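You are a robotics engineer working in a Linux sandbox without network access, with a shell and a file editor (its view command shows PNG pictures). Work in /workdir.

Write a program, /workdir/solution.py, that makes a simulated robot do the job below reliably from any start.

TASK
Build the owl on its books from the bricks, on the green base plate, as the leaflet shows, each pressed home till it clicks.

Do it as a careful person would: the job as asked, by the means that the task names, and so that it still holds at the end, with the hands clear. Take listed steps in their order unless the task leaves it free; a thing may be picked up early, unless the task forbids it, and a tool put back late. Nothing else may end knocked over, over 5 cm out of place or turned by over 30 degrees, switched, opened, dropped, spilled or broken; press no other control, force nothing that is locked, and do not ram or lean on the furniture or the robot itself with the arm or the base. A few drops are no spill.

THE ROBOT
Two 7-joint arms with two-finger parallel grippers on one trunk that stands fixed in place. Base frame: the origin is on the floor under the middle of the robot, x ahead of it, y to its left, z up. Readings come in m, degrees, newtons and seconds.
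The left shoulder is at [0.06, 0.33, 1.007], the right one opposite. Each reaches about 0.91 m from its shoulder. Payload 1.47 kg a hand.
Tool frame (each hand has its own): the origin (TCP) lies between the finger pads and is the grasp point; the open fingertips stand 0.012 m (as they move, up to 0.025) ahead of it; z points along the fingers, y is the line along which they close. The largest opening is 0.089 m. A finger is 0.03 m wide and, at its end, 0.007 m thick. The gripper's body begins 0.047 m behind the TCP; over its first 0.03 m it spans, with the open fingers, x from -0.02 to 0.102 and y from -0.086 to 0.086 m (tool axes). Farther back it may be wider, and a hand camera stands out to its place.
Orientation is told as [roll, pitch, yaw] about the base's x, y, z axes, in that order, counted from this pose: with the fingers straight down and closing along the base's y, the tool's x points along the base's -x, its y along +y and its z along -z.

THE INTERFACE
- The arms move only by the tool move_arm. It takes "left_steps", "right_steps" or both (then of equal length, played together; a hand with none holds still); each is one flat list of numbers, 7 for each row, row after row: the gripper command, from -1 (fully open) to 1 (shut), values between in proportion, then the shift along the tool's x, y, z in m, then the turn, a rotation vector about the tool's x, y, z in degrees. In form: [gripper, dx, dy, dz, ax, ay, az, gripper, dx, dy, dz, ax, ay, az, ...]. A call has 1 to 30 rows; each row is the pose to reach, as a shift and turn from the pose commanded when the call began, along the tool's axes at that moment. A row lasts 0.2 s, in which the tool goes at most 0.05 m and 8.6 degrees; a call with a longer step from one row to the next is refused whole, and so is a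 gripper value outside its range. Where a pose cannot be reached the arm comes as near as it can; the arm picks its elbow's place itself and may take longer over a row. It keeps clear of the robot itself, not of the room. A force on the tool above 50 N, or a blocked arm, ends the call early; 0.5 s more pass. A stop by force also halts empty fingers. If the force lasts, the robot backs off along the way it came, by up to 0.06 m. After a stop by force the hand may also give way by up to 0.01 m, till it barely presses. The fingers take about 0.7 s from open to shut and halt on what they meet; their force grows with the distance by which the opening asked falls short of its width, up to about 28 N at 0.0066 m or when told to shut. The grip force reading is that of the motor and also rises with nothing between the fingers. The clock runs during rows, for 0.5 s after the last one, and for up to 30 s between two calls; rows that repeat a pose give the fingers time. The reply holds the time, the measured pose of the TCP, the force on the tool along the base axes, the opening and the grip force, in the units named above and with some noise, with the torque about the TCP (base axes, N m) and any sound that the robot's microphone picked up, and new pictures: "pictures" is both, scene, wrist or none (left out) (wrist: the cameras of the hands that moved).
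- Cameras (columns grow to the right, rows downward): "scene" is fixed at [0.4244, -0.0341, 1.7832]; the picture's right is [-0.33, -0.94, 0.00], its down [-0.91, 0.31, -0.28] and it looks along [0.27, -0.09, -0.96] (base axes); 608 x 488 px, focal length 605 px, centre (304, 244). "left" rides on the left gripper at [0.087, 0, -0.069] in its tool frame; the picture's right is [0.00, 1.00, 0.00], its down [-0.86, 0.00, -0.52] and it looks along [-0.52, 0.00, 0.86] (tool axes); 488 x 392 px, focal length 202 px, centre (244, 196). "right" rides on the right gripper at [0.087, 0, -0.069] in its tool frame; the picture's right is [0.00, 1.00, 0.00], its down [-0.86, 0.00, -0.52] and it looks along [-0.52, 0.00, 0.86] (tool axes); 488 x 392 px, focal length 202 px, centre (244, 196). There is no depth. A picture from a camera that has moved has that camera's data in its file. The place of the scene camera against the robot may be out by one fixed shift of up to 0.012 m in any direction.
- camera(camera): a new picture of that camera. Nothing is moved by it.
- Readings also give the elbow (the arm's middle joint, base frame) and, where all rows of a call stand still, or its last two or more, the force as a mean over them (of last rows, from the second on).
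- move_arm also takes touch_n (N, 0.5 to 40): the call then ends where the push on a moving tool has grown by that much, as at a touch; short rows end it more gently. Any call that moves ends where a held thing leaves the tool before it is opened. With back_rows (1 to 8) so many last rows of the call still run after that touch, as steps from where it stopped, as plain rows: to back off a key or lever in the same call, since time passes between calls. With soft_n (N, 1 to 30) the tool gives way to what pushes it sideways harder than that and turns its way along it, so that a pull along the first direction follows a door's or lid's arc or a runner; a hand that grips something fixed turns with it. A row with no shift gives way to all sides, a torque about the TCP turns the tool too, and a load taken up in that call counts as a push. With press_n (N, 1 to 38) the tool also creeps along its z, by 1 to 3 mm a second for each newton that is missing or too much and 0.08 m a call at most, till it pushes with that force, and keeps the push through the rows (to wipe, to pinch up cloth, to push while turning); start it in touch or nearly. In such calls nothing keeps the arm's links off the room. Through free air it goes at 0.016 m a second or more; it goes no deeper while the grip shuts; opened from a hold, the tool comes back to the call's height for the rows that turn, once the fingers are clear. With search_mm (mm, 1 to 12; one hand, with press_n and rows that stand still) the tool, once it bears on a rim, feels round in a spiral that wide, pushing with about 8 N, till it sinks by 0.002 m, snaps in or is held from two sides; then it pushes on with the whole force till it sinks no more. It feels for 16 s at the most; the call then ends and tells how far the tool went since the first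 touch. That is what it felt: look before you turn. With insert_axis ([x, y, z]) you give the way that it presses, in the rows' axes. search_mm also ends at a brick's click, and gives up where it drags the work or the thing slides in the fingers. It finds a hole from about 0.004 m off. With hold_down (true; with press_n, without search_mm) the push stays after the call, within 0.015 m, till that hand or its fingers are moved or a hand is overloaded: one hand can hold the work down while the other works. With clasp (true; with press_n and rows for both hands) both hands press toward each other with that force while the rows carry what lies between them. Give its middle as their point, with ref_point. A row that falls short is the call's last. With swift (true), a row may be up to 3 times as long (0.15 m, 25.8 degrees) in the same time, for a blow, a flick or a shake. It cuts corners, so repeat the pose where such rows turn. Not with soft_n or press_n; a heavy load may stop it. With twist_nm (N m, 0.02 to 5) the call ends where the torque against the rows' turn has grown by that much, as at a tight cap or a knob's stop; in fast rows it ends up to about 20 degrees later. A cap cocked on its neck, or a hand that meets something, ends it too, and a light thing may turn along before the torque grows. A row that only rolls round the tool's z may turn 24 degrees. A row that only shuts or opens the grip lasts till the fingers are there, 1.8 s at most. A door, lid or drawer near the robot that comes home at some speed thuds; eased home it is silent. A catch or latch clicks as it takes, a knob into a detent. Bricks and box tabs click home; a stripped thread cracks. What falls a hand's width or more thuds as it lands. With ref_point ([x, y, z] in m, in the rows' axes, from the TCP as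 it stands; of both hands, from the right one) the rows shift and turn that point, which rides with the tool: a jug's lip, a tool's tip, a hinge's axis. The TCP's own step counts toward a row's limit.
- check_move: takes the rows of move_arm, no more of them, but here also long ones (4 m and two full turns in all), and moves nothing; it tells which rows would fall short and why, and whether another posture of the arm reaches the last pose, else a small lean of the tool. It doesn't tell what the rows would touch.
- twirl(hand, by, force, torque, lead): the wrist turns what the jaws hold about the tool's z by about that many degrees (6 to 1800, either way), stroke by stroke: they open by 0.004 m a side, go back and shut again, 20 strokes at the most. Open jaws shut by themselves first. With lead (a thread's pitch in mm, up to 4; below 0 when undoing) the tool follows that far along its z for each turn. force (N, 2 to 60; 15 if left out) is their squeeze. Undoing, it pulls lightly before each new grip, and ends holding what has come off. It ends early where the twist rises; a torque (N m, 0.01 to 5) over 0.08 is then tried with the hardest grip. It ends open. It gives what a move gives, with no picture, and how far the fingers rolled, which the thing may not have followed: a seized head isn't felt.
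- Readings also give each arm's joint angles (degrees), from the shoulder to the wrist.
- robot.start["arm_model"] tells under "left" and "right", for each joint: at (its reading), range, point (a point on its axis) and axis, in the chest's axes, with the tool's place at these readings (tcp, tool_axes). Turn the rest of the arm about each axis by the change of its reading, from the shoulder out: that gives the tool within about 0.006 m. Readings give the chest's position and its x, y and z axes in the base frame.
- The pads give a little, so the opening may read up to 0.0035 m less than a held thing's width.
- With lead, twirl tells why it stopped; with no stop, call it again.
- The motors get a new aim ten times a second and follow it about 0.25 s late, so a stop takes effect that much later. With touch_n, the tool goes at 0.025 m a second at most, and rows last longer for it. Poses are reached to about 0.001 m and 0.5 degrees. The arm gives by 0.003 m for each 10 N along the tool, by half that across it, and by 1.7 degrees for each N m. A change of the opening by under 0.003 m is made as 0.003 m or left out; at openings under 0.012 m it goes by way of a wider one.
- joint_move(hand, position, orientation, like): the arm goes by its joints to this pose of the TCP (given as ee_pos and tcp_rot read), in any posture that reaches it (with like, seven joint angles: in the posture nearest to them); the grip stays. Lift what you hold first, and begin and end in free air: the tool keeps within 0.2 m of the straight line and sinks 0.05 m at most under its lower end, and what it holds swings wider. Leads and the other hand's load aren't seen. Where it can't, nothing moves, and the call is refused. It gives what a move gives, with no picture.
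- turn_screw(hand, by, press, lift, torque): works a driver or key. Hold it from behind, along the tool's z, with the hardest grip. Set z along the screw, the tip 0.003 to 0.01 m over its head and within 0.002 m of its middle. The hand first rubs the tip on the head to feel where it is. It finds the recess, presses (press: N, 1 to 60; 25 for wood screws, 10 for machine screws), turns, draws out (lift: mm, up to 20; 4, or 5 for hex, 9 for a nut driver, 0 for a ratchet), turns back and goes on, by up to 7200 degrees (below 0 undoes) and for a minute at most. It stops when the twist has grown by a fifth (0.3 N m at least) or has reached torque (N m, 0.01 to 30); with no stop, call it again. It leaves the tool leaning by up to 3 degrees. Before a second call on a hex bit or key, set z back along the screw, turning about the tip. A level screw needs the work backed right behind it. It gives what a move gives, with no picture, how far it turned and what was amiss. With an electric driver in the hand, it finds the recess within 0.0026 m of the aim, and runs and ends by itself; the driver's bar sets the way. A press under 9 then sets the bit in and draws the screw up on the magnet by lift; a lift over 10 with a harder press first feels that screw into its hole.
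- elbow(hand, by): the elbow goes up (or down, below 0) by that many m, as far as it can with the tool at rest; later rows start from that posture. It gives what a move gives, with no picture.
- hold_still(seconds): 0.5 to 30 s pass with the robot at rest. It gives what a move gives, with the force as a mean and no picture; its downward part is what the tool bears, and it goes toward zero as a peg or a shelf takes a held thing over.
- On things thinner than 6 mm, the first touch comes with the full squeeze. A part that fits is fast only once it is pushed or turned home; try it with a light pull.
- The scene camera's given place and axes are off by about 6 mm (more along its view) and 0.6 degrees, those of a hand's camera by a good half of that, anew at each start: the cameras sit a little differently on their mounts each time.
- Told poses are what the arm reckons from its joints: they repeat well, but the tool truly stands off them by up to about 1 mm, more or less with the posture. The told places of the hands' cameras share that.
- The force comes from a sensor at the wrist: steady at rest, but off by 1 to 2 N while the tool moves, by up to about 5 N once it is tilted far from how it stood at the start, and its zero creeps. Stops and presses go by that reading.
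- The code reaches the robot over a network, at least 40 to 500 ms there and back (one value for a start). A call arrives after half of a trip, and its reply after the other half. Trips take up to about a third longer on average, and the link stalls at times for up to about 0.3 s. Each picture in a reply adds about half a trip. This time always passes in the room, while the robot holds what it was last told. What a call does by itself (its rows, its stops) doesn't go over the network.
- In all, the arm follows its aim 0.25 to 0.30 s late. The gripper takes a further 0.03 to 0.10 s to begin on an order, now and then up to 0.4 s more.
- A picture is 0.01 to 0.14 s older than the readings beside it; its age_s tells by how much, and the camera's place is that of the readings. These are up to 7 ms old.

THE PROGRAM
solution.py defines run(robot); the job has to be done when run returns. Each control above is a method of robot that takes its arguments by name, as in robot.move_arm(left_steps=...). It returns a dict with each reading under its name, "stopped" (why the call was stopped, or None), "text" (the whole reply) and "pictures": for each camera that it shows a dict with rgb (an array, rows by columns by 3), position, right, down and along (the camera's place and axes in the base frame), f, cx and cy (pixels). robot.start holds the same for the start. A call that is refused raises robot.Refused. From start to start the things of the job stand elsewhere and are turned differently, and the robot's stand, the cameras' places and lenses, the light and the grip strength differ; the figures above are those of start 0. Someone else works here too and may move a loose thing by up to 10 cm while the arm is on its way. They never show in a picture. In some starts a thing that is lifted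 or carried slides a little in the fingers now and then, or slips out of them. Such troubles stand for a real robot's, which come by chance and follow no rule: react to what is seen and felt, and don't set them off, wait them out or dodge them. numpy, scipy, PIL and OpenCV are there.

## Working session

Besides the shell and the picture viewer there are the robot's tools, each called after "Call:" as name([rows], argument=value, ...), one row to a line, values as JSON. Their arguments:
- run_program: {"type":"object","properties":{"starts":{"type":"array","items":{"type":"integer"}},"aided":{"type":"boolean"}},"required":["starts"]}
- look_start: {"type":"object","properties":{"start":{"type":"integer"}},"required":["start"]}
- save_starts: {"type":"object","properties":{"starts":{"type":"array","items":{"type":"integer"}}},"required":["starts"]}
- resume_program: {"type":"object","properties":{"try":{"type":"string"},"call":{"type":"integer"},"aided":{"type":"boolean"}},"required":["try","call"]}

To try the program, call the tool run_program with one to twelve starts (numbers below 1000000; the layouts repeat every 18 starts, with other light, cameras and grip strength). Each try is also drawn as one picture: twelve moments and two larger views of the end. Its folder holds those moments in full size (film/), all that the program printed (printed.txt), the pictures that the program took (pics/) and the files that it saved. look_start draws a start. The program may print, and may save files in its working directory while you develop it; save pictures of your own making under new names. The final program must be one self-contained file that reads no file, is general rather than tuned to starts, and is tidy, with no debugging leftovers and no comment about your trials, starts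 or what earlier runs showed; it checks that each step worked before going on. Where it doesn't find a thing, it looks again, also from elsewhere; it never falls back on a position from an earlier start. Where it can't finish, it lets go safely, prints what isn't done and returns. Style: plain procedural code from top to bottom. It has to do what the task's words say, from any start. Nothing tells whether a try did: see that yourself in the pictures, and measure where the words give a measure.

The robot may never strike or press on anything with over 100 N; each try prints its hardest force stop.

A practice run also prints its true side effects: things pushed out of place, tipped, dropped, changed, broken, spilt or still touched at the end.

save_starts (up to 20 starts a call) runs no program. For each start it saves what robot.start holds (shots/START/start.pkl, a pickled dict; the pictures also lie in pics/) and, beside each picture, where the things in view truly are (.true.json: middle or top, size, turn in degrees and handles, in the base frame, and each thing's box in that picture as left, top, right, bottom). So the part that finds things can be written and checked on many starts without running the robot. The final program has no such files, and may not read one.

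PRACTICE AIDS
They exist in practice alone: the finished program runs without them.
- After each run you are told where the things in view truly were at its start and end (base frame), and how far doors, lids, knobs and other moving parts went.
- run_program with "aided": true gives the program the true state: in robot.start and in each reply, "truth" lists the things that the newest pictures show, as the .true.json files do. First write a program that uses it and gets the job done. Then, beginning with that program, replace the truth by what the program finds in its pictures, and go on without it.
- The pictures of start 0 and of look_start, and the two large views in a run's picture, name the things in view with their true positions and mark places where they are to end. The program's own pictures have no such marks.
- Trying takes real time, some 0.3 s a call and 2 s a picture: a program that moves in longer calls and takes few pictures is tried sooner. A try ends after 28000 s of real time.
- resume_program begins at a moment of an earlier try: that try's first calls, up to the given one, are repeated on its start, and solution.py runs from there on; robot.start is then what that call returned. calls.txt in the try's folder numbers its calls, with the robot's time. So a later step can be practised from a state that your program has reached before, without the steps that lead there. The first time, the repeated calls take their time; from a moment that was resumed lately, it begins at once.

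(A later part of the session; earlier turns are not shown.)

```bash
cd /workdir; cat dev/p2_fit.py dev/p4_see.py dev/p5_find.py
```

```text
# ---------------------------------------------------------------- drawing models and fitting them

def make_view(picture, correction=np.eye(4)):
    camera = frame(picture["position"], np.column_stack([picture["right"], picture["down"], picture["along"]]))
    camera = camera @ correction
    rgb = picture["rgb"].astype(np.float32)
    return {"rgb": rgb, "tones": 255 * ((rgb + 8) / 263) ** 0.7, "camera": camera, "to_camera": inverse(camera),
            "f": picture["f"], "centre": np.array([picture["cx"], picture["cy"]]) - 0.5,
            "clear": np.ones(rgb.shape[:2], np.uint8)}


def project(view, points):
    local = apply(view["to_camera"], points)
    return view["centre"] + view["f"] * local[..., :2] / np.maximum(local[..., 2:], 0.01)


def on_level(view, pixels, z):
    """Where the rays through these pixels meet the level z."""
    slant = (np.asarray(pixels, float) - view["centre"]) / view["f"]
    rays = np.concatenate([slant, np.ones_like(slant[..., :1])], axis=-1) @ view["camera"][:3, :3].T
    eye = view["camera"][:3, 3]
    return eye + rays * (z - eye[2]) / np.minimum(rays[..., 2:], -0.02)


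def window(view, items, margin):
    """The part of the picture (left, top, right, bottom) around these (model, pose) items."""
    pixels = np.vstack([project(view, apply(pose, model["outline"])) for model, pose in items])
    size = np.array(view["clear"].shape[::-1])
    low = np.clip(np.floor(pixels.min(axis=0)) - margin, 0, size - 4).astype(int)
    high = np.clip(np.ceil(pixels.max(axis=0)) + margin + 1, low + 4, size).astype(int)
    return (*low, *high)


def crop(image, box):
    return image[box[1]:box[3], box[0]:box[2]]


def stud_patches(studs, eye):
    """What an eye sees of each stud: three strips of its wall, its top, its bore and the bore's floor."""
    sight = eye - studs
    toward = np.arctan2(sight[:, 1], sight[:, 0])[:, None]

    def arc(radius, angles, z):
        angles = toward + angles
        return studs[:, None] + np.stack([radius * np.cos(angles), radius * np.sin(angles), 0 * angles + z], axis=-1)

    patches = []
    for start in (-3, -1, 1):
        angles = (start + np.linspace(0, 2, 4)) * np.pi / 6
        patches.append(np.hstack([arc(STUD_RADIUS, angles, 0), arc(STUD_RADIUS, angles[::-1], STUD_HEIGHT)]))
    circle = np.arange(18) * np.pi / 9
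    patches += [arc(STUD_RADIUS, circle, STUD_HEIGHT), arc(BORE_RADIUS, circle, STUD_HEIGHT)]
    slant = STUD_HEIGHT * np.hypot(sight[:, 0], sight[:, 1]) / np.maximum(sight[:, 2], 1e-4)
    lens = np.arccos(np.minimum(slant / (2 * BORE_RADIUS), 1))[:, None] * np.linspace(-1, 1, 7)
    patches.append(np.hstack([arc(BORE_RADIUS, lens, STUD_HEIGHT), arc(BORE_RADIUS, np.pi + lens, 0)]))
    return patches


def draw(view, items, box, zoom):
    """Draws the items, later ones in front, with a number for each patch of surface and 0 for the background."""
    canvas = np.zeros(((box[3] - box[1]) * zoom, (box[2] - box[0]) * zoom), np.int32)
    first = 1
    for model, pose in items:
        def to_canvas(points):
            return np.rint(((project(view, apply(pose, points)) - box[:2] + 0.5) * zoom - 0.5) * 16).astype(np.int32)

        eye = apply(inverse(pose), view["camera"][:3, 3])
        corners = to_canvas(model["points"])
        facing = np.flatnonzero(model["planes"] @ np.append(eye, 1) > 0)
        polygons = [([corners[model["faces"][face]]], first + face) for face in facing]
        if len(model["studs"]):
            patches = [to_canvas(patch) for patch in stud_patches(model["studs"], eye)]
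            studs = [(list(patch[model["groups"] == group]), first + len(model["faces"]) + 6 * group + number)
                     for number, patch in enumerate(patches) for group in range(model["groups"].max() + 1)]
            polygons = polygons + studs if eye[2] > model["studs"][0, 2] else studs + polygons
        for shapes, label in polygons:
            cv2.fillPoly(canvas, shapes, int(label), shift=4)
        first += len(model["shades"])
    return canvas


def paint(canvas, colours, zoom):
    return cv2.resize(np.take(colours, canvas, axis=0), None, fx=1 / zoom, fy=1 / zoom, interpolation=cv2.INTER_AREA)


def gradient_operator(rows, columns):
    """The sparse matrix that gives a flattened picture's smoothed slopes, across and then down."""
    def band(size, weights):
        return sparse.diags(weights, [0, 1, 2], shape=(size - 2, size), dtype=np.float32)

    smooth, slope = [0.25, 0.5, 0.25], [-0.5, 0.0, 0.5]
    return sparse.vstack([sparse.kron(band(rows, smooth), band(columns, slope), "csr"),
                          sparse.kron(band(rows, slope), band(columns, smooth), "csr")], "csr")


def grown(mask, pixels):
    return cv2.dilate(mask.astype(np.uint8), np.ones((2 * pixels + 1, 2 * pixels + 1), np.uint8)) > 0


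def filled_in(image, known, reach):
    """The image with its unknown pixels replaced by the known ones around them."""
    weight = known.astype(np.float32)[..., None] + 1e-5
    blend = cv2.GaussianBlur(image * weight, (0, 0), reach) / cv2.GaussianBlur(weight, (0, 0), reach)[..., None]
    return np.where(known[..., None], image, blend)


def refine(view, build, start, steps, spreads, rounds=6, zoom=4):
    """Adjusts the numbers from which build() makes its items till their drawing matches the picture.

    Every patch gets the colour that suits it best, so light and glare don't matter. steps are changes that move
    the drawing by about half a pixel; spreads tell how far from zero each number is likely to be.
    Returns the numbers and the share of the picture's edges there that the drawing explains.
    """
    values, steps, spreads = (np.array(numbers, float) for numbers in (start, steps, spreads))
    box = window(view, build(values), 8)
    image = crop(view["tones"], box)
    usable = ~grown(crop(view["clear"], box) == 0, 1)
    rows, columns = usable.shape
    operator = gradient_operator(rows, columns)
    pixel = (np.arange(rows * zoom)[:, None] // zoom * columns + np.arange(columns * zoom) // zoom).ravel()
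    explained = 0.0
    for _ in range(rounds):
        items = build(values)
        count = 1 + sum(len(model["shades"]) for model, _ in items)
        canvas = draw(view, items, box, zoom).ravel()
        drawn = np.flatnonzero(canvas)
        cover = sparse.csr_matrix((np.full(len(drawn), 1 / zoom ** 2, np.float32), (pixel[drawn], canvas[drawn])),
                                  shape=(rows * columns, count))
        body = np.asarray(cover.sum(axis=1), np.float32).reshape(rows, columns, 1)
        band = (grown(body[..., 0] > 0, 2) & usable)[1:-1, 1:-1].ravel()
        if band.sum() < 30:
            return values, 0.0
        slopes = operator[np.flatnonzero(np.tile(band, 2))]
        background = filled_in(image, ~grown(body[..., 0] > 0, 2), 2.0)
        background = cv2.GaussianBlur(background, (0, 0), 1.0)
        target = slopes @ (image - (1 - body) * background).reshape(-1, 3)
        design = slopes @ cover
        mean = (cover.T @ image.reshape(-1, 3) + 0.01 * image.mean()) / (np.asarray(cover.sum(axis=0)).T + 0.01)
        weights = np.ones(len(target), np.float32)
        for _ in range(3):
            weighted = sparse.diags(weights) @ design
            gram = np.linalg.inv((design.T @ weighted).toarray() + 0.03 * np.eye(count))
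            colours = (gram @ (weighted.T @ target + 0.03 * mean)).astype(np.float32)
            rest = target - design @ colours
            squares = (rest ** 2).sum(axis=1)
            noise = max(np.percentile(squares, 75), 3.0)
            used, weights = weights, 1 / (1 + squares / (12 * noise))
        explained = 1 - np.sqrt(squares).sum() / np.linalg.norm(slopes @ image.reshape(-1, 3), axis=1).sum()
        palette = np.column_stack([colours, np.zeros(count)]).astype(np.float32)
        palette[0] = (0, 0, 0, 1)
        effects = []
        for change in np.diag(steps):
            after, before = (paint(draw(view, build(values + sign * change), box, zoom), palette, zoom)
                             for sign in (1, -1))
            effect = (after - before) / 2
            effect = slopes @ (effect[..., :3] + effect[..., 3:] * background).reshape(-1, 3)
            effects.append((effect - design @ (gram @ (weighted.T @ effect))).ravel())
        effects = np.array(effects)
        trusted = effects * np.repeat(used, 3) / (8 * noise)
        move = np.linalg.solve(trusted @ effects.T + np.diag((steps / spreads) ** 2),
                               trusted @ rest.ravel() - values * steps / spreads ** 2)
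        values += steps * move / max(1.0, np.abs(move).max() / 4)
        if np.abs(move).max() < 0.1:
            break
    return values, explained


def edge_field(image, faint):
    """The direction of the edge at each pixel as a doubled angle, so that its sign and strength don't count."""
    across, down = (np.atleast_3d(cv2.Sobel(image, cv2.CV_32F, *order, scale=1 / 8)) for order in ((1, 0), (0, 1)))
    xx, yy, xy = (across ** 2).mean(axis=2), (down ** 2).mean(axis=2), (across * down).mean(axis=2)
    return np.dstack([xx - yy, 2 * xy]) / (xx + yy + faint ** 2)[..., None]


def sketch(view, items, box):
    """The items' edge field and silhouette."""
    shades = [255] + [shade for model, _ in items for shade in model["shades"]]
    palette = np.column_stack([shades, np.arange(len(shades)) > 0]).astype(np.float32)
    picture = paint(draw(view, items, box, 3), palette, 3)
    return edge_field(np.ascontiguousarray(picture[..., 0]), 18.0), picture[..., 1]


def slide(field, pattern, box, reach):
    """Slides a pattern over a field around box; returns the best sum of products and its shift in pixels."""
    wide = (box[0] - reach, box[1] - reach, box[2] + reach, box[3] + reach)
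    inner = (max(wide[0], 0), max(wide[1], 0), min(wide[2], field.shape[1]), min(wide[3], field.shape[0]))
    area = cv2.copyMakeBorder(crop(field, inner), inner[1] - wide[1], wide[3] - inner[3],
                              inner[0] - wide[0], wide[2] - inner[2], cv2.BORDER_CONSTANT)
    _, best, _, place = cv2.minMaxLoc(cv2.matchTemplate(area, pattern, cv2.TM_CCORR))
    return best, np.array(place) - reach


# ---------------------------------------------------------------- looking

def camera_correction(picture, tool):
    """How far a hand's camera sits off its told place, judged by where it sees the wide-open fingers."""
    view = make_view(picture)
    view["clear"][300:] = 0

    def build(offset):
        return finger_items(view["camera"] @ shift(*-np.array(offset)) @ view["to_camera"] @ tool, FULL_OPENING)

    field = edge_field(view["tones"], 15) * view["clear"][..., None]
    guesses = []
    for depth in np.arange(-10, 11) * MM:
        items = build([0, 0, depth])
        box = window(view, items, 3)
        score, pixels = slide(field, edge_field(sketch(view, items, box)[1], 0.1), box, 22)
        guesses.append((score, *-pixels * (0.11 - depth) / view["f"], depth))
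    return refine(view, build, max(guesses)[1:], [0.3 * MM] * 3, [4 * MM] * 3, rounds=12)[0]


def hand_view(picture, correction, tool, opening):
    """A hand camera's view, in which the hand itself is marked as not clear."""
    view = make_view(picture, correction)
    inner, tip = opening / 2, tip_length(opening)
    finger = [(x, y, z) for x in (-0.016, 0.016) for y, z in
              ((inner, tip - 0.002), (inner + 0.008, tip - 0.002), (inner + 0.018, tip - 0.04), (inner, tip - 0.04))]
    links = [(x, y, z) for x in (-0.02, 0.02) for y, z in
             ((inner, tip - 0.034), (inner + 0.022, tip - 0.032), (inner + 0.06, -0.055), (inner - 0.008, -0.055))]
    items = [(convex_model(points), tool @ turn(z=side)) for points in (finger, links) for side in (0, 180)]
    view["clear"][grown(silhouette(view, items), 1)] = 0
    view["clear"][int(project(view, apply(tool, [-0.035, 0, -0.016]))[1]):] = 0
    view["tool"] = tool
    return view


def look(job, hand):
    picture = job.robot.camera(camera=hand)["pictures"][hand]
    picture = dict(picture, position=picture["position"] + job.height_error[hand] * UP)
    return hand_view(picture, job.correction[hand], tool_pose(job, hand), job.readings[hand + "_width"])


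def fit(view, items, pivot, spreads, reach=0, **options):
    """Fits items that move as one; returns the motion that takes them to their place, and how well they match.

    spreads tell how far they may shift along (mm) and turn about (degrees) the pivot's axes.
    With reach, they are first slid over their level by up to so many pixels.
    """
    slid = np.eye(4)
    if reach:
        box = window(view, items, 3)
        _, pixels = slide(edge_field(view["tones"], 4) * view["clear"][..., None], sketch(view, items, box)[0], box, reach)
        slid = shift(*on_level(view, project(view, pivot[:3, 3]) + pixels, pivot[2, 3]) - pivot[:3, 3])
    free = np.flatnonzero(spreads)

    def motion(values):
        numbers = np.zeros(6)
        numbers[free] = values
        return slid @ pivot @ shift(*numbers[:3] * MM) @ turn(*numbers[3:]) @ inverse(pivot)

    step = 0.5 * np.linalg.norm(pivot[:3, 3] - view["camera"][:3, 3]) / view["f"]
    radius = max(np.linalg.norm(apply(pose, model["points"]) - pivot[:3, 3], axis=1).max() for model, pose in items)
    steps = np.repeat([step / MM, np.degrees(1.3 * step / radius)], 3)
    values, match = refine(view, lambda values: [(model, motion(values) @ pose) for model, pose in items],
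                           np.zeros(len(free)), steps[free], np.array(spreads)[free], **options)
    return motion(values), match


def silhouette(view, items):
    return draw(view, items, (0, 0, *view["clear"].shape[::-1]), 1) > 0


def without(view, items):
    """The view, with what these items cover marked as not clear."""
    return dict(view, clear=view["clear"] * ~grown(silhouette(view, items), 2))


# ---------------------------------------------------------------- finding the base plate, the tray and the parts

def colour_maps(view):
    """For each colour, how much each pixel looks like it, from -1 to 1; white can only be ruled out."""
    lightness = view["rgb"].min(axis=2) * view["clear"]
    white = np.median(view["rgb"][lightness >= np.percentile(lightness, 85)], axis=0)
    hue, saturation, value = cv2.split(cv2.cvtColor(view["rgb"] / np.maximum(white, 1), cv2.COLOR_RGB2HSV))
    vivid = np.clip((saturation - 0.2) / 0.15, -1, 1)
    maps = {"white": -np.maximum(vivid, 0)}
    for colour, (middle, width, weakest, strongest) in COLOURS.items():
        chroma = saturation * value
        tests = [vivid, (width - np.abs(wrap(hue - middle))) / 4, (chroma - weakest) / 0.1, (strongest - chroma) / 0.1]
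        maps[colour] = np.maximum(np.min(tests, axis=0), -1)
    return {colour: likeness * view["clear"] for colour, likeness in maps.items()}


def green_patches(view, z):
    """Where the base plate may lie, the likeliest place first."""
    green = cv2.morphologyEx(np.uint8(colour_maps(view)["green"] > 0), cv2.MORPH_CLOSE, np.ones((3, 3), np.uint8))
    patches = []
    for contour in cv2.findContours(green, cv2.RETR_EXTERNAL, cv2.CHAIN_APPROX_NONE)[0]:
        outline = np.float32(on_level(view, contour[:, 0], z + PLATE)[:, :2])
        middle, (length, width), angle = cv2.minAreaRect(outline)
        if min(length, width) > 0.03 and 0.2 < middle[0] < 1.0 and abs(middle[1]) < 0.7:
            misfit = abs(max(length, width) - 8 * PITCH) + abs(min(length, width) - 6 * PITCH)
            misfit += 0.1 * (middle[0] - cv2.contourArea(outline) / (length * width))
            patches.append((misfit, shift(*middle, z) @ turn(z=angle + 90 * (width > length))))
    return [pose for _, pose in sorted(patches, key=lambda patch: patch[0])]


def find_tray(views, guess, reach, angles, cell):
    """The pose near guess at which most edges in the views lie along the tray's rim, and the share that do."""
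    counts = np.rint((TRAY_HALF + reach + 0.004) / cell).astype(int)
    grid = np.dstack([*np.mgrid[-counts[0]:counts[0] + 1, -counts[1]:counts[1] + 1] * cell,
                      np.full(2 * counts + 1, RIM_HEIGHT / 2)])
    border = int(round(reach / cell))
    outside = np.abs(grid[border:-border, border:-border, :2]) - TRAY_HALF
    pattern = np.float32(np.where(outside[..., 1] > outside[..., 0], 1, -1) * np.exp(-(outside.max(axis=2) / 0.004) ** 2))
    scores = []
    for angle in angles:
        edges, seen = 0, 0.5
        for view in views:
            pixels = np.float32(project(view, apply(guess @ turn(z=angle), grid)))
            clear = ~grown(cv2.remap(view["clear"], pixels, None, cv2.INTER_NEAREST) == 0, 2)
            edges += edge_field(cv2.remap(view["tones"], pixels, None, cv2.INTER_LINEAR), 1500 * cell)[..., 0] * clear
            seen += clear
        _, score, _, (column, row) = cv2.minMaxLoc(cv2.matchTemplate(np.float32(edges / seen), pattern, cv2.TM_CCORR))
        scores.append((score / np.abs(pattern).sum(), angle, (row - border) * cell, (column - border) * cell))
    score, angle, x, y = max(scores)
    return guess @ turn(z=angle) @ shift(x, y), score


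def floor_under(job, point):
    on_tray = np.all(np.abs(apply(inverse(job.tray), point)[:2]) < TRAY_HALF)
    return job.tray[2, 3] - (0 if on_tray else TRAY_FLOOR)


def middle_of(kind, pose):
    return apply(pose, [0, 0, KINDS[kind][4] / 2])


def laid_down(job, kind, turned, point):
    """The pose of a part that is turned like this and rests with its middle over the point."""
    x, y, _ = point - middle_of(kind, turned)
    return shift(x, y, floor_under(job, point) - apply(turned, model_of(kind)["outline"])[:, 2].min()) @ turned


@lru_cache(maxsize=None)
def attitudes(kind, fallen):
    """The ways in which a part may be turned as it stands, or as it lies after a fall."""
    _, shape, nx, ny, height = KINDS[kind]
    rests = [(turn(), symmetry(kind))]
    if fallen and shape == "slope":
        rests = [(rest, 360) for rest in (turn(x=90), turn(x=-90), turn(y=-90), turn(y=135))]
    elif fallen:
        rests = [(turn(x=180), symmetry(kind))] + [(turn(x=90), 360), (turn(y=90), 360)][:(height > PLATE) * (1 + (nx != ny))]
    return [[turn(z=yaw) @ rest for yaw in range(0, period, 15)] for rest, period in rests]


def clues_in(view):
    """For each colour, the layers that agreement() slides a part over."""
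    field = edge_field(view["tones"], 3) * view["clear"][..., None]
    return {colour: np.float32(np.dstack([field, view["clear"], likeness])) for colour, likeness in colour_maps(view).items()}


def agreement(view, clues, kind, pose, reach):
    """Slides a part over the picture; returns how much edges and colour speak for it, per pixel too, and where."""
    items = [(model_of(kind), pose)]
    box = window(view, items, 4)
    edges, body = sketch(view, items, box)
    ring = grown(body > 0, 4) & ~grown(body > 0, 1) & (KINDS[kind][0] != "white")
    pattern = np.dstack([edges, -0.3 * (edges ** 2).sum(axis=2), 0.6 * (body - ring)])
    score, pixels = slide(clues[KINDS[kind][0]], pattern, box, reach)
    middle = middle_of(kind, pose)
    return score, score / max(np.sum(body + ring), 1), on_level(view, project(view, middle) + pixels, middle[2])


def best_pose(job, view, clues, kind, choices, point, reach):
    """The score and the pose of the best of these ways to turn a part near a point."""
    results = [agreement(view, clues, kind, laid_down(job, kind, turned, point), reach) for turned in choices]
    best = int(np.argmax([score for score, _, _ in results]))
    return results[best][0], laid_down(job, kind, choices[best], results[best][2])


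def fitted(job, view, clues, kind, pose):
    """The part of this kind that suits the picture best near this pose."""
    choices = [turn(z=yaw) @ frame(axes=pose[:3, :3]) for yaw in range(-9, 10, 3)]
    _, pose = best_pose(job, view, clues, kind, choices, middle_of(kind, pose), 6)
    motion, match = fit(view, [(model_of(kind), pose)], frame(middle_of(kind, pose)), [4, 4, 0, 0, 0, 15], zoom=3)
    score, share, _ = agreement(view, clues, kind, motion @ pose, 0)
    return {"kind": kind, "pose": motion @ pose, "share": share, "match": match, "merit": max(score, 1) * (0.4 + match)}


def identify(job, view, clues, pixel, colours, reach):
    """The parts of these colours that may explain the picture around a pixel, the best first."""
    point = on_level(view, pixel, job.tray[2, 3] + 0.008)
    kinds = [kind for kind in KINDS if KINDS[kind][0] in colours]
    parts = []
    for fallen in (False, True):
        guesses = [(*best_pose(job, view, clues, kind, choices, point, reach), kind)
                   for kind in kinds for choices in attitudes(kind, fallen)]
        guesses.sort(key=lambda guess: -guess[0])
        for score, pose, kind in guesses[:5]:
            if score >= min(0.7 * guesses[0][0], guesses[0][0]):
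                parts.append(fitted(job, view, clues, kind, pose))
                parts[-1]["merit"] *= 0.9 if fallen else 1
        parts.sort(key=lambda part: -part["merit"])
        if not job.fumbles:
            break
    return parts


def believable(job, part):
    on_table = abs(apply(inverse(job.tray), middle_of(part["kind"], part["pose"]))[0]) < TRAY_HALF[0] + 0.03
    return on_table and part["match"] > 0.2 and part["share"] > (0.06 if KINDS[part["kind"]][0] == "white" else 0.4)


def owl_items(job, view, above=-1.0):
    """The base plate and the parts on it that reach higher than above, in the order for drawing."""
    parts = [(kind, job.base @ seat) for kind, seat in [("base plate", np.eye(4))] + job.built
             if seat[2, 3] + KINDS[kind][4] > above]
    parts.sort(key=lambda part: (round((inverse(job.base) @ part[1])[2, 3], 4), -apart(part[1], view["camera"])))
    return [(model_of(kind), pose) for kind, pose in parts]


def green_showing(view, items, box):
    """Where in box the first item, the base plate, shows from under the others."""
    labels = draw(view, items, box, 1)
    return (labels > 0) & (labels <= len(items[0][0]["shades"]))


def green_overlap(job, view):
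    """How well the green in a view agrees with where the base plate is thought to be, from 0 to 1."""
    items = owl_items(job, view)
    box = window(view, items[:1], 15)
    clear = crop(view["clear"], box) > 0
    expected, seen = green_showing(view, items, box) & clear, crop(colour_maps(view)["green"] > 0, box)
    return (expected & grown(seen, 2)).sum() / ((expected | seen & ~grown(expected, 2)).sum() + 1)


def search_base(job, view):
    """Looks for the base plate, with all that stands on it, anywhere in a view; tells whether it is there."""
    earlier = job.base
    clues = np.dstack([edge_field(view["tones"], 3) * view["clear"][..., None], colour_maps(view)["green"]])
    for patch in green_patches(view, earlier[2, 3])[:2]:
        job.base = frame(patch[:3, 3], earlier[:3, :3])
        for yaws, reach in ((range(-90, 90, 6), 60), (range(-9, 10), 15)):
            results, around = [], job.base
            for yaw in yaws:
                job.base = around @ turn(z=yaw)
                items = owl_items(job, view)
                box = window(view, items[:1], 3)
                pattern = np.dstack([sketch(view, items, box)[0], green_showing(view, items, box)])
                score, pixels = slide(np.float32(clues), np.float32(pattern), box, reach)
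                results.append((score, *on_level(view, project(view, around[:3, 3]) + pixels, around[2, 3]), yaw))
            job.base = frame(max(results)[1:4], around[:3, :3]) @ turn(z=max(results)[4])
        motion, match = fit(view, owl_items(job, view), job.base, [5, 5, 1 if job.built else 15, 0, 0, 5], rounds=12)
        job.base = motion @ job.base
        if match > 0.2 and green_overlap(job, view) > 0.75:
            return True
    job.base = earlier
    return False


def in_sight(view, part):
    """The share of a part's corners that the view shows."""
    pixels = np.rint(project(view, apply(part["pose"], model_of(part["kind"])["points"]))).astype(int) + 1
    clear = np.pad(view["clear"], 1)
    return clear[pixels[:, 1].clip(0, clear.shape[0] - 1), pixels[:, 0].clip(0, clear.shape[1] - 1)].mean()


def distance(part, neighbour):
    return np.linalg.norm(middle_of(part["kind"], part["pose"]) - middle_of(neighbour["kind"], neighbour["pose"]))


def known_as(job, part):
    return next((known for known in job.loose if distance(part, known) < 0.02), None)


def voted(job, parts):
    """Chooses among the readings of one part, with a say for the earlier views of it."""
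    earlier = (known_as(job, parts[0]) or {}).get("votes", {})
    votes = {part["kind"]: (part["merit"] / parts[0]["merit"]) ** 2 + 0.6 * earlier.get(part["kind"], 0)
             for part in parts[::-1]}
    return dict(max(parts, key=lambda part: votes[part["kind"]]), votes=votes)


def scan(job, view, around, radius):
    """Brings the list of loose parts up to date with what a view shows within radius of a point."""
    view = without(view, owl_items(job, view))
    maps, clues = colour_maps(view), clues_in(view)
    ground = on_level(view, np.dstack(np.indices(view["clear"].shape)[::-1]), job.tray[2, 3] + RIM_HEIGHT / 2)
    size = apply(view["to_camera"], ground)[..., 2] / view["f"]
    outside = np.abs(apply(inverse(job.tray), ground)[..., :2]) - TRAY_HALF
    todo = np.all(outside < (0.022, 0.11), axis=2) & (view["clear"] > 0)
    wanted = np.linalg.norm(ground[..., :2] - around[:2], axis=2) < radius + 0.01
    marks = np.max([maps[colour] for colour in COLOURS if colour != "green"], axis=0) > 0.3
    marks = cv2.morphologyEx(np.uint8(marks), cv2.MORPH_OPEN, np.ones((3, 3)))
    marks = cv2.morphologyEx(marks, cv2.MORPH_CLOSE, np.ones((3, 3))) > 0
    found = []
    for white in (False, True):
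        if white:
            spots = cv2.morphologyEx(cv2.blur(view["tones"].mean(axis=2), (2, 2)), cv2.MORPH_BLACKHAT, np.ones((9, 9)))
            marks = todo & ~grown(marks, 3) & (np.abs(outside.max(axis=2)) > 0.007) & (spots > 12)
            marks = cv2.morphologyEx(np.uint8(marks), cv2.MORPH_CLOSE, np.ones((15, 15))) > 0
        while True:
            depth = cv2.distanceTransform(np.pad(np.uint8(marks & todo), 1), cv2.DIST_L2, 3)[1:-1, 1:-1] * size
            seed = np.unravel_index(np.argmax(depth * wanted), depth.shape)
            if depth[seed] * wanted[seed] < 0.0045:
                break
            labels = cv2.connectedComponents(np.uint8(depth > 0))[1]
            blob = (labels == labels[seed]) & (np.linalg.norm(ground - ground[seed], axis=2) < 0.055)
            shares = {colour: (maps[colour][blob] > 0).mean() for colour in COLOURS if colour != "green"}
            colours = ["white"] if white else [c for c in shares if shares[c] >= 0.4 * max(shares.values())]
            parts = identify(job, view, clues, np.argwhere(blob).mean(axis=0)[::-1], colours, int(0.025 / size[seed]))
            if believable(job, parts[0]):
                found.append(voted(job, parts))
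                body = silhouette(view, [(model_of(found[-1]["kind"]), found[-1]["pose"])])
                todo[grown(body, 3)] = False
                for clue in clues.values():
                    clue[body] = 0
            if todo[seed]:
                todo[blob] = False
    found = [part for part in found if in_sight(view, part) == 1 or in_sight(view, part) > 0.7 and not known_as(job, part)]
    kept = [part for part in job.loose if apart(part["pose"], frame(around)) > radius or in_sight(view, part) < 1]
    job.loose = found + [part for part in kept if all(distance(part, new) > 0.02 for new in found)]
    return found
```

```bash
cd /workdir; cat dev/p6_plan.py dev/hook.py dev/show.sh dev/util.py dev/sub.py dev/build.sh
```

```text
# ---------------------------------------------------------------- choosing grasps and places

@lru_cache(maxsize=None)
def solid_points(kind):
    model = model_of(kind)
    low, high = model["points"].min(axis=0), model["points"].max(axis=0)
    counts = 4 * KINDS[kind][2] + 1, 4 * KINDS[kind][3] + 1
    grid = np.array(list(product(*map(np.linspace, low, high, counts), np.arange(high[2], 0, -0.01))))
    inside = np.all(grid @ model["planes"][:, :3].T + model["planes"][:, 3] < 1e-5, axis=1)
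    return np.vstack([grid[inside], model["outline"]])


def rim_points(job):
    sides = [np.linspace(corner * (TRAY_HALF + out), corner * flip * (TRAY_HALF + out), count)
             for corner in np.array([(1, 1), (-1, -1)]) for flip, count in (((-1, 1), 100), ((1, -1), 290))
             for out in (-0.005, 0.002)]
    return apply(job.tray, np.insert(np.vstack(sides), 2, RIM_HEIGHT, axis=1))


def obstacles(job, around, spared=None):
    """Points of all that a hand may run into near a pose, but for the spared part."""
    things = [(part["kind"], part["pose"]) for part in job.loose if part is not spared]
    things += [(kind, job.base @ seat) for kind, seat in [("base plate", np.eye(4))] + job.built if seat is not spared]
    points = np.vstack([rim_points(job)] + [apply(pose, solid_points(kind)) for kind, pose in things])
    away, above = np.linalg.norm(points[:, :2] - around[:2, 3], axis=1), points[:, 2] - around[2, 3]
    return points[(away < 0.07) & (above > -0.035) | (away < 0.2) & (points[:, 2] > job.tray[2, 3] + 0.012) & (above > -0.02)]


def clearance(job, tool, grasp, points):
    """The least room between the hand and the points, the table or the leaflet."""
    outline = apply(tool, hand_points(grasp["width"]))
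    if np.any(outline[:, 2] < np.maximum(backdrop(job, outline), floor_under(job, tool[:3, 3]) - TRAY_FLOOR)):
        return -1.0
    low, high = hand_blocks(grasp["width"], grasp["gap"])
    local = apply(inverse(tool), points).T[:, None]
    return np.maximum(low.T[..., None] - local, local - high.T[..., None]).max(axis=0).min(initial=1.0)


def closing_lines(kind, pose):
    """The ways to pinch a part: direction, width, the fingertips' heights over its lowest point, and a cost."""
    _, shape, nx, ny, height = KINDS[kind]
    upright, lying = pose[2, 2] > 0.7, abs(pose[2, 2]) < 0.7
    heights = [TIP_ROOM] if height == PLATE else [0.0058, 0.0085, 0.0133] if upright else [0.002, 0.0085]
    if shape == "round":
        angles = [direction(pose[:, 2]) + 90] if lying else direction(pose[:, 0]) + np.arange(0, 180, 15)
        return [(angle, 2 * half_size(kind)[0], heights, 0.0) for angle in angles]
    axes = [axis for axis in (0, 1) if abs(pose[2, axis]) < 0.5]
    if shape == "slope":
        axes = axes[-1:]
    lines = [(direction(pose[:, axis]), 2 * half_size(kind)[axis], heights, 0.3 * (nx, ny)[axis]) for axis in axes]
    if upright and height == PLATE:
        lines += [(direction(pose[:, axis]), ((nx, ny)[axis] - 1) * PITCH + 2 * STUD_RADIUS, [PLATE + 0.0013], 8.0)
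                  for axis in axes]
    return lines


def grasps(kind, pose, leans=(0, 8, -8, 16, -16, 24, 32, 40)):
    """The ways to hold a part that lies at pose, the best first. "hold" is the part's pose in the tool's axes."""
    _, shape, _, _, height = KINDS[kind]
    bottom = apply(pose, model_of(kind)["outline"])[:, 2].min()
    offsets = (0, 0.005, -0.005) if shape == "round" else (0, 0.0025, -0.0025, 0.006, -0.006, 0.0098, -0.0098)
    choices = []
    for (angle, width, heights, cost), side, lean in product(closing_lines(kind, pose), (90, -90), leans):
        axes = tool_axes(angle + side, lean)
        pinch = axes @ [-0.015 * np.clip(lean / 40, -1, 1), 0, tip_length(width)]
        pinch[2] = axes[2, 2] * tip_length(width) - 0.015 * abs(axes[2, 0])
        for offset, (rank, tip_height) in product(offsets, enumerate(heights)):
            point = np.append(middle_of(kind, pose)[:2], bottom + tip_height) + offset * tool_axes(angle + side)[:, 0]
            hold = inverse(frame(point - pinch, axes)) @ pose
            total = cost + abs(lean) * (0.4 if height == PLATE else 0.15) + 120 * abs(offset) + 0.8 * rank ** 2
            by_studs = tip_height > height
            choices += [{"hold": hold, "width": width, "gap": gap, "by_studs": by_studs, "cost": total + extra}
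                        for gap, extra in ([(0.0017, 0)] if by_studs else [(0.006, 0), (0.003, 0.7)])]
    return sorted(choices, key=lambda grasp: grasp["cost"])


def effort(job, hand, grasp, pose, points):
    """What it costs the hand to hold a part at pose with this grasp; infinite where it can't."""
    tool = pose @ inverse(grasp["hold"])
    if not (reaches(hand, tool) and reaches(hand, shift(z=0.04) @ tool)):
        return np.inf
    room = clearance(job, tool, grasp, points)
    if room < 0.5 * MM:
        return np.inf
    strain = (twist(hand, tool) / 145) ** 2 * (0.6 + (lean_of(tool) / 20) ** 2) + max(stretch(hand, tool) - 0.62, 0) * 50
    return strain + 600 * max(0.003 - room, 0)


def seatings(kind, pose):
    """The poses in which a part fills the same seat."""
    return [pose @ turn(z=angle) for angle in range(0, 360, symmetry(kind))]


def cheapest(job, choices, stages, hands=HANDS):
    """The best hand and grasp for a row of stages, each a list of poses to choose from and the obstacles there."""
    best = {"total": np.inf}
    for grasp in choices:
        for hand in hands:
            total, poses = grasp["cost"], []
            for options, points in stages:
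                if total < best["total"]:
                    costs = [effort(job, hand, grasp, pose, points) for pose in options]
                    total += min(costs)
                    poses.append(options[np.argmin(costs)])
            if total < best["total"]:
                best = dict(grasp, hand=hand, total=total, poses=poses)
    return best if best["total"] < np.inf else None


def free_spots(job, hand, near, spared=None):
    """Empty places on the tray that the hand reaches with the fingers straight down, the best first."""
    cells = np.array(list(product(*[np.arange(0.045 - half, half - 0.044, 0.018) for half in TRAY_HALF], [0])))
    spots = apply(job.tray, cells)
    to_owl = np.min([np.linalg.norm(spots - base[:3, 3], axis=1) for base in [job.base] + job.base_way], axis=0)
    room = to_owl - 0.085
    for part in job.loose:
        if part is not spared:
            away = np.linalg.norm((spots - middle_of(part["kind"], part["pose"]))[:, :2], axis=1)
            room = np.minimum(room, away - np.linalg.norm(half_size(part["kind"])))
    far = np.linalg.norm((spots - SHOULDER[hand])[:, :2], axis=1)
    excesses = np.maximum([0.055 - room, 0.18 - to_owl, far - 0.66], 0)
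    costs = np.linalg.norm(spots - near[:3, 3], axis=1) + np.dot([15, 3, 2], excesses)
    return [spots[index] for index in np.argsort(costs) if room[index] > 0.036 and far[index] < 0.7]


def plan_put_down(job, kind, hand, grasp, lean, spots, spared=None):
    """A pose on the tray at which the hand, leaning like this, can leave the part that it holds."""
    for spot in spots:
        bearing = direction(spot - SHOULDER[hand])
        turns = [frame(axes=tool_axes(bearing + angle, lean) @ grasp["hold"][:3, :3])
                 for angle in ((50, -50, 90, -90) if abs(lean) < 45 else (0, 25, -25))]
        poses = [laid_down(job, kind, turned, spot) for turned in turns]
        poses = [pose for pose in poses if reaches(hand, pose @ inverse(grasp["hold"]))]
        plan = poses and cheapest(job, [grasp], [(poses, obstacles(job, frame(spot), spared))], [hand])
        if plan:
            return plan["poses"][0]
    return None


def plan_shuffle(job, part, builder=None):
    """A way to set a part down where the building hand gets a good grasp of it; a fallen one is turned up a quarter."""
    kind, pose = part["kind"], part["pose"]
    upright = pose[2, 2] > 0.7
    choices = grasps(kind, pose) if upright else grasps(kind, pose, (-30, -22, 60))
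    for grasp in choices:
        lean = lean_of(pose @ inverse(grasp["hold"]))
        grasp["lean"] = lean if upright else lean - np.sign(lean) * (45 if -0.9 < pose[2, 2] < -0.5 else 90)
    choices = [grasp for grasp in choices
               if upright or tool_axes(0, grasp["lean"])[2] @ grasp["hold"][:3, 2] > pose[2, 2] + 0.5]
    for _ in range(8):
        plan = cheapest(job, choices, [([pose], obstacles(job, pose, part))])
        if plan is None:
            break
        spots = free_spots(job, builder if builder and upright else plan["hand"], pose, part)
        spot = plan_put_down(job, kind, plan["hand"], plan, plan["lean"], spots, part)
        if spot is not None:
            return dict(plan, poses=[pose, spot], seats=False)
        choices = [grasp for grasp in choices if abs(grasp["lean"] - plan["lean"]) > 1]
    return None


def plan_move(job, part, seat, hurried):
    """How to bring a part to its seat, or first to a better place; None if there is no way."""
    kind, pose, goal = part["kind"], part["pose"], job.base @ seat
    seating = (seatings(kind, goal), obstacles(job, goal))
    ideal = cheapest(job, [grasp for grasp in grasps(kind, goal) if not grasp["by_studs"]], [([goal], seating[1])])
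    if ideal is None:
        return None
    choices = [grasp for grasp in grasps(kind, pose) if pose[2, 2] > 0.7 and not grasp["by_studs"]]
    direct = cheapest(job, choices, [([pose], obstacles(job, pose, part)), seating])
    direct = direct and dict(direct, seats=True)
    if direct and (hurried or direct["cost"] < ideal["cost"] + 3):
        return direct
    return plan_shuffle(job, part, ideal["hand"] if shortfall(job.base) > 0.025 else None) or direct


def shortfall(base):
    """By how much the two arms, with the fingers straight down, fall short of the owl's top on this base plate."""
    ends = apply(base, [(0.03, 0, 0), (-0.03, 0, 0)])
    return sum(max(np.linalg.norm((ends - SHOULDER[hand])[:, :2], axis=1).max() - 0.675, 0) for hand in HANDS)


def room_around(bases, points):
    """How far the points stay from the base plate in all these poses."""
    return min((np.abs(apply(inverse(base), points)[:, :2]) - half_size("base plate")).max(axis=1).min() for base in bases)


def in_the_way(job, bases):
    return [part for part in job.loose
            if room_around(bases, apply(part["pose"], solid_points(part["kind"])[::3])) < 0.01]


def best_site(job):
    """Where the base plate is best drawn to: in reach of both arms, near by, and with few parts in the way."""
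    rim, sites = rim_points(job), [(6 * shortfall(job.base) - 0.03, job.base)]
    for x, y, yaw in product(np.arange(-0.22, 0.01, 0.01), np.arange(-0.2, 0.21, 0.01), range(-45, 46, 15)):
        site = shift(x, y) @ job.base @ turn(z=yaw)
        cost = 6 * shortfall(site) + np.hypot(x, y) + abs(yaw) / 1500
        if cost < sites[0][0] and floor_under(job, site[:3, 3]) == job.tray[2, 3] and room_around([site], rim) > 0.006:
            sites.append((cost, site))
    sites = sorted(sites, key=lambda entry: entry[0])[:300]
    return min(sites, key=lambda entry: entry[0] + 0.04 * len(in_the_way(job, line(job.base, entry[1], 0.02))))[1]


def plan_base_move(job, site):
    """A way to draw the base plate to site by the last part on it."""
    kind, seat = job.built[-1]
    choices = [grasp for grasp in grasps(kind, job.base @ seat) if not grasp["by_studs"]]
    return cheapest(job, choices, [([job.base @ seat], obstacles(job, job.base @ seat, seat)),
                                   ([site @ seat], np.empty((0, 3)))])


def gets_hemmed_in(job, part):
    """Whether the growing owl would keep the hands from a loose part by the time it is needed."""
    seats = leaflet_seats()
    turn_comes = max(number for number, (kind, _) in enumerate(seats) if kind == part["kind"])
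    if apart(part["pose"], job.base) > 0.18 or turn_comes <= len(job.built):
        return False
    later = SimpleNamespace(**dict(vars(job), built=seats[:turn_comes], loose=[]))
    plan = cheapest(later, grasps(part["kind"], part["pose"], (0, 8, 16)), [([part["pose"]], obstacles(later, part["pose"]))])
    return plan is None or plan["total"] > 6


# ======== dev hook
import pickle, time, traceback, functools
np.set_printoptions(suppress=True,precision=2,linewidth=200)
_F=[None]; _LOG=[]; _J=[None]; _T0=time.time(); _N=[0]
def _six(P): return np.r_[P[:3,3]*1e3,turn_of(P)].round(1)
def say(*a): print(*[round(float(x),3) if isinstance(x,(float,np.floating)) else ' '.join(str(x).split()) for x in a],file=_F[0],flush=True)
def _state(job): return {k:v for k,v in vars(job).items() if k not in('robot','readings')}
class _Robot:
    def __init__(s,r): s.r=r; s.start=r.start; s.Refused=r.Refused
    def __getattr__(s,n):
        def f(**k):
            r=getattr(s.r,n)(**k); _N[0]+=1
            if n=='camera':
                job=_J[0]; h=k['camera']; pic=dict(r['pictures'][h])
                _LOG.append(pickle.loads(pickle.dumps(dict(tag=f"{traceback.extract_stack()[-3].name} b{len(job.built)}",call=_N[0],hand=h,pic=pic,truth=r.get('truth'),job=_state(job),read={a:b for a,b in job.readings.items() if a not in('pictures','truth','text')})))); say('  pic',len(_LOG)-1,'call',_N[0])
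            else:
                if r.get('heard') : say('    heard',r['heard'])
                if r.get('stopped') and not k.get('touch_n'): say('    STOP',r['stopped'][:150])
            return r
        return f
def _wrap(name,before=None,after=None):
    g=globals()
    if name not in g: return
    f=g[name]
    @functools.wraps(f)
    def w(job,*a,**k):
        _J[0]=job; m=before and before(job,*a); r=f(job,*a,**k)
        if after: after(m,r,job,*a)
        return r
    g[name]=w
def _pl(p):
    if not p: return None
    t=p['poses'][0]@inverse(p['hold'])
    return f"{p['hand']} lean {lean_of(t):.0f} tw {twist(p['hand'],t):.0f} w {p['width']*1e3:.0f} gap {p['gap']*1e3:.0f} cost {p['cost']:.1f}/{p['total']:.1f} seats {p.get('seats')} at {t[:2,3].round(3).tolist()}"
_wrap('find_workplace')
_wrap('feel_tray',None,lambda m,r,job:say('floor',job.tray[2,3]*1e3,job.height_error['left']*1e3))
_wrap('land',None,lambda m,r,job,*a:r or say('  LAND FAIL'))
_wrap('survey',None,lambda m,r,job:say('survey base',_six(job.base),'tray',_six(job.tray),len(job.loose),'odd',{k:n for k in KINDS if (n:=sum(p['kind']==k for p in job.loose)-sum(q==k for q,_ in leaflet_seats()))}))
def _snap(job,kind,seat):
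    say(f'#{len(job.built)}',kind,'call',_N[0],'t',round(time.time()-_T0)); _S[_N[0]]=pickle.dumps(_state(job))
_S={}
_wrap('add_part',_snap)
_wrap('inspect',None,lambda m,r,job,part,pl:say('  inspect',part['kind'],r[0] and f"moved {distance(r[0],part)*1e3:.1f} up {r[0]['pose'][2,2]:.1f} share {r[0]['share']:.2f} match {r[0]['match']:.2f}",_pl(r[1])) )
_wrap('take_hold',None,lambda m,r,job,kind,p:say('  take',r if r else 'FAIL',job.readings[p['hand']+'_width']*1e3,_six(p['hold']@inverse(p['poses'][0])@tool_pose(job,p['hand']))[:3],job.readings[p['hand']+'_ft_force'][2]))
_wrap('check_hold',lambda job,v,k,p:p['hold'],lambda m,r,job,v,k,p:say('  hold',_G['m'],((p['hold']-m)[:3,3]*1e3).round(1),turn_of(p['hold']@inverse(m)).round(1)))
_G={}
_wrap('green_overlap',None,lambda m,r,job,v:_G.update(ov=r))
_f=fit
def fit(*a,**k): r=_f(*a,**k); _G['m']=r[1]; return r
_wrap('sight_seat',lambda job,*a:job.base,lambda m,r,job,v,k,s,p:say('  sight',r if r else 'FAIL',_G['m'],_G.get('ov'),_six(inverse(m@s)@job.base@s)))
_wrap('search_base',None,lambda m,r,job,v:say('  search_base',r if r else 'FAIL',_G.get('m'),_G.get('ov'),_six(job.base)))
_wrap('press_in',lambda job,h,t,*a:_G.update(t=t))
_wrap('press_from_above',lambda job,k,s:(say('  TOP PRESS'),look(job,job.working),_G.update(t=shift(z=KINDS[k][4]+STUD_HEIGHT+tip_length(0))@job.base@s)))
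def _rel(job,h): return ((tool_pose(job,h)-_G['t'])[:3,3]@tool_axes(heading_of(tool_pose(job,h)))*[1e3,1e3,-1e3]).round(1)
_wrap('push',lambda job,h,*a:_rel(job,h),lambda m,r,job,h,F,poses:F>1 and say('    push',F,m if F in(4,10) else '',_rel(job,h) if F==4 else _rel(job,h)[2],round(job.readings[h+'_ft_force'][2])))
_wrap('go_to',None,lambda m,r,job,h,t,*a:r or say('  GOTO FAIL',h,_six(inverse(t)@tool_pose(job,h)),job.readings[h+'_joint angles'],round(twist(h,t)),stretch(h,t)))
for _n in('look_for','note_loss','draw_base','move_aside','carry_aside','find_base_again'): _wrap(_n,lambda job,*a,_n=_n:say(' ',_n.upper(),len(a[0]) if _n=='move_aside' else ''))
_run=run
def run(robot):
    _F[0]=open('out.txt','w')
    try: _run(_Robot(robot))
    except Exception: say(traceback.format_exc()); print('CRASH',traceback.format_exc()[-400:])
    finally:
        say('END built',len(_J[0].built),'calls',_N[0],'t',round(time.time()-_T0)); pickle.dump(_LOG,open('log.pkl','wb')); pickle.dump(_S,open('states.pkl','wb'))
#!/bin/bash
# compact log: dev/show.sh RUN_startS [from-part [to-part]]
f=/workdir/runs/$1/out.txt
( [ -n "$2" ] && sed -n "/^#$2 /,/^#${3:-99} /p" $f || cat $f ) | sed 's/^ *//; s/True //; s/heard click/CLICK/; s/ share.*match/ m/; s/inspect [a-z]* [a-z0-9]* [a-z]* *moved/insp/; s/ up 1.0//; s/ gap 6//; s/ lean 0//; s/seats at/at/; s/ call [0-9]*$//' | awk '/^#|^END|^survey|^Trace/{printf "\n"} {printf "%s | ", $0}'; echo
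import pickle, glob, numpy as np, cv2, time, sys, os
sys.path.insert(0,'/workdir/dev')
from mont import mont
def load(g,upto=9):
    src=''.join(open(f).read() for f in sorted(glob.glob('/workdir/dev/p[0-9]_*.py')) if int(os.path.basename(f)[1])<=upto)
    open('/workdir/tmp/all.py','w').write(src)
    exec(compile(src,'/workdir/tmp/all.py','exec'),g)
def overlay(g,view,items,box=None,size=480,gamma=0.7):
    box=box or g['window'](view,items,10)
    z=max(1,size//max(box[2]-box[0],box[3]-box[1]))
    im=cv2.resize(g['crop'](view['rgb'],box),None,fx=z,fy=z,interpolation=cv2.INTER_CUBIC).clip(0,255)
    im=(255*(im/255)**gamma).astype('u1')
    c=g['draw'](view,items,box,z)
    e=(c!=np.roll(c,1,0))|(c!=np.roll(c,1,1))
    im[e]=(im[e]*0.45+np.array([0,255,255])*0.55).astype('u1')
    out=np.zeros((size,size,3),'u1'); im=im[:size,:size]; out[:im.shape[0],:im.shape[1]]=im
    return out
STARTS=[0,2,3,4,6,8,9,10,11,12,15,17]
def log5(s): return pickle.load(open(f'/workdir/runs/005_start{s}/log.pkl','rb'))
np.set_printoptions(precision=2,suppress=True,linewidth=160)
def calview(g,s,l):
    cal=pickle.load(open('/workdir/tmp/cal.pkl','rb'))
    if l['hand']=='scene': return g['make_view'](l['pic'])
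    x=cal[s,l['hand']]
    return g['make_view'](l['pic'],g['shift'](*x[:3]*1e-3)@g['turn'](*x[3:6]))
def toolof(g,r,h): return g['frame'](r[h+'_ee_pos'],g['Rotation'].from_euler('xyz',r[h+'_tcp_rot'],degrees=True).as_matrix()@g['POINTING_DOWN'])
NAMES={'blue two-by-three brick':'blue 2x3 brick','red two-by-four brick':'red 2x4 brick','orange one-by-three building plate':'orange 1x3 plate','brown two-by-two building plate':'brown 2x2 plate','brown two-by-four brick':'brown 2x4 brick','brown two-by-two brick':'brown 2x2 brick','white two-by-two brick':'white 2x2 brick','brown two-by-two sloped brick':'brown slope','orange two-by-three building plate':'orange 2x3 plate','brown two-by-four building plate':'brown 2x4 plate'}
from types import SimpleNamespace
def getlog(run): return pickle.load(open(f'/workdir/runs/{run}/log.pkl','rb'))
def jobview(g,l):
    job=SimpleNamespace(**{'height_error':dict(left=0.,right=0.),**l['job']},readings=l['read']); h=l['hand']; l=l if h=='scene' else dict(l,pic=dict(l['pic'],position=l['pic']['position']+job.height_error[h]*g['UP']))
    return job,(g['make_view'](l['pic']) if h=='scene' else g['hand_view'](l['pic'],job.correction[h],g['tool_pose'](job,h),l['read'][h+'_width']))
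import glob
def sub(a,b):
    fs=[f for f in sorted(glob.glob('/workdir/dev/p[0-9]_*.py'))+['/workdir/dev/hook.py'] if a in open(f).read()]
    assert len(fs)==1 and open(fs[0]).read().count(a)==1,(fs,a[:80])
    s=open(fs[0]).read(); open(fs[0],'w').write(s.replace(a,b))
def func(name,new):
    """replace the top-level function"""
    import re
    for f in sorted(glob.glob('/workdir/dev/p[0-9]_*.py')):
        s=open(f).read(); m=re.search(r'^def '+name+r'\(.*?(?=^\n\n\S|\Z)',s,re.S|re.M)
        if m:
            t=s[:m.start()]+new.strip('\n')+'\n'+s[m.end():] if new.strip() else s[:m.start()].rstrip('\n')+'\n'+s[m.end():]
            open(f,'w').write(t); return
    raise KeyError(name)
#!/bin/bash
# dev/build.sh [final]
cd /workdir; cat dev/p[0-9]_*.py > solution.py; [ "$1" = final ] || cat dev/hook.py >> solution.py; python -c "import solution" && python -m pyflakes solution.py 2>/dev/null | head
```

```bash
cd /workdir; dev/build.sh
```

```text
(no output)
```

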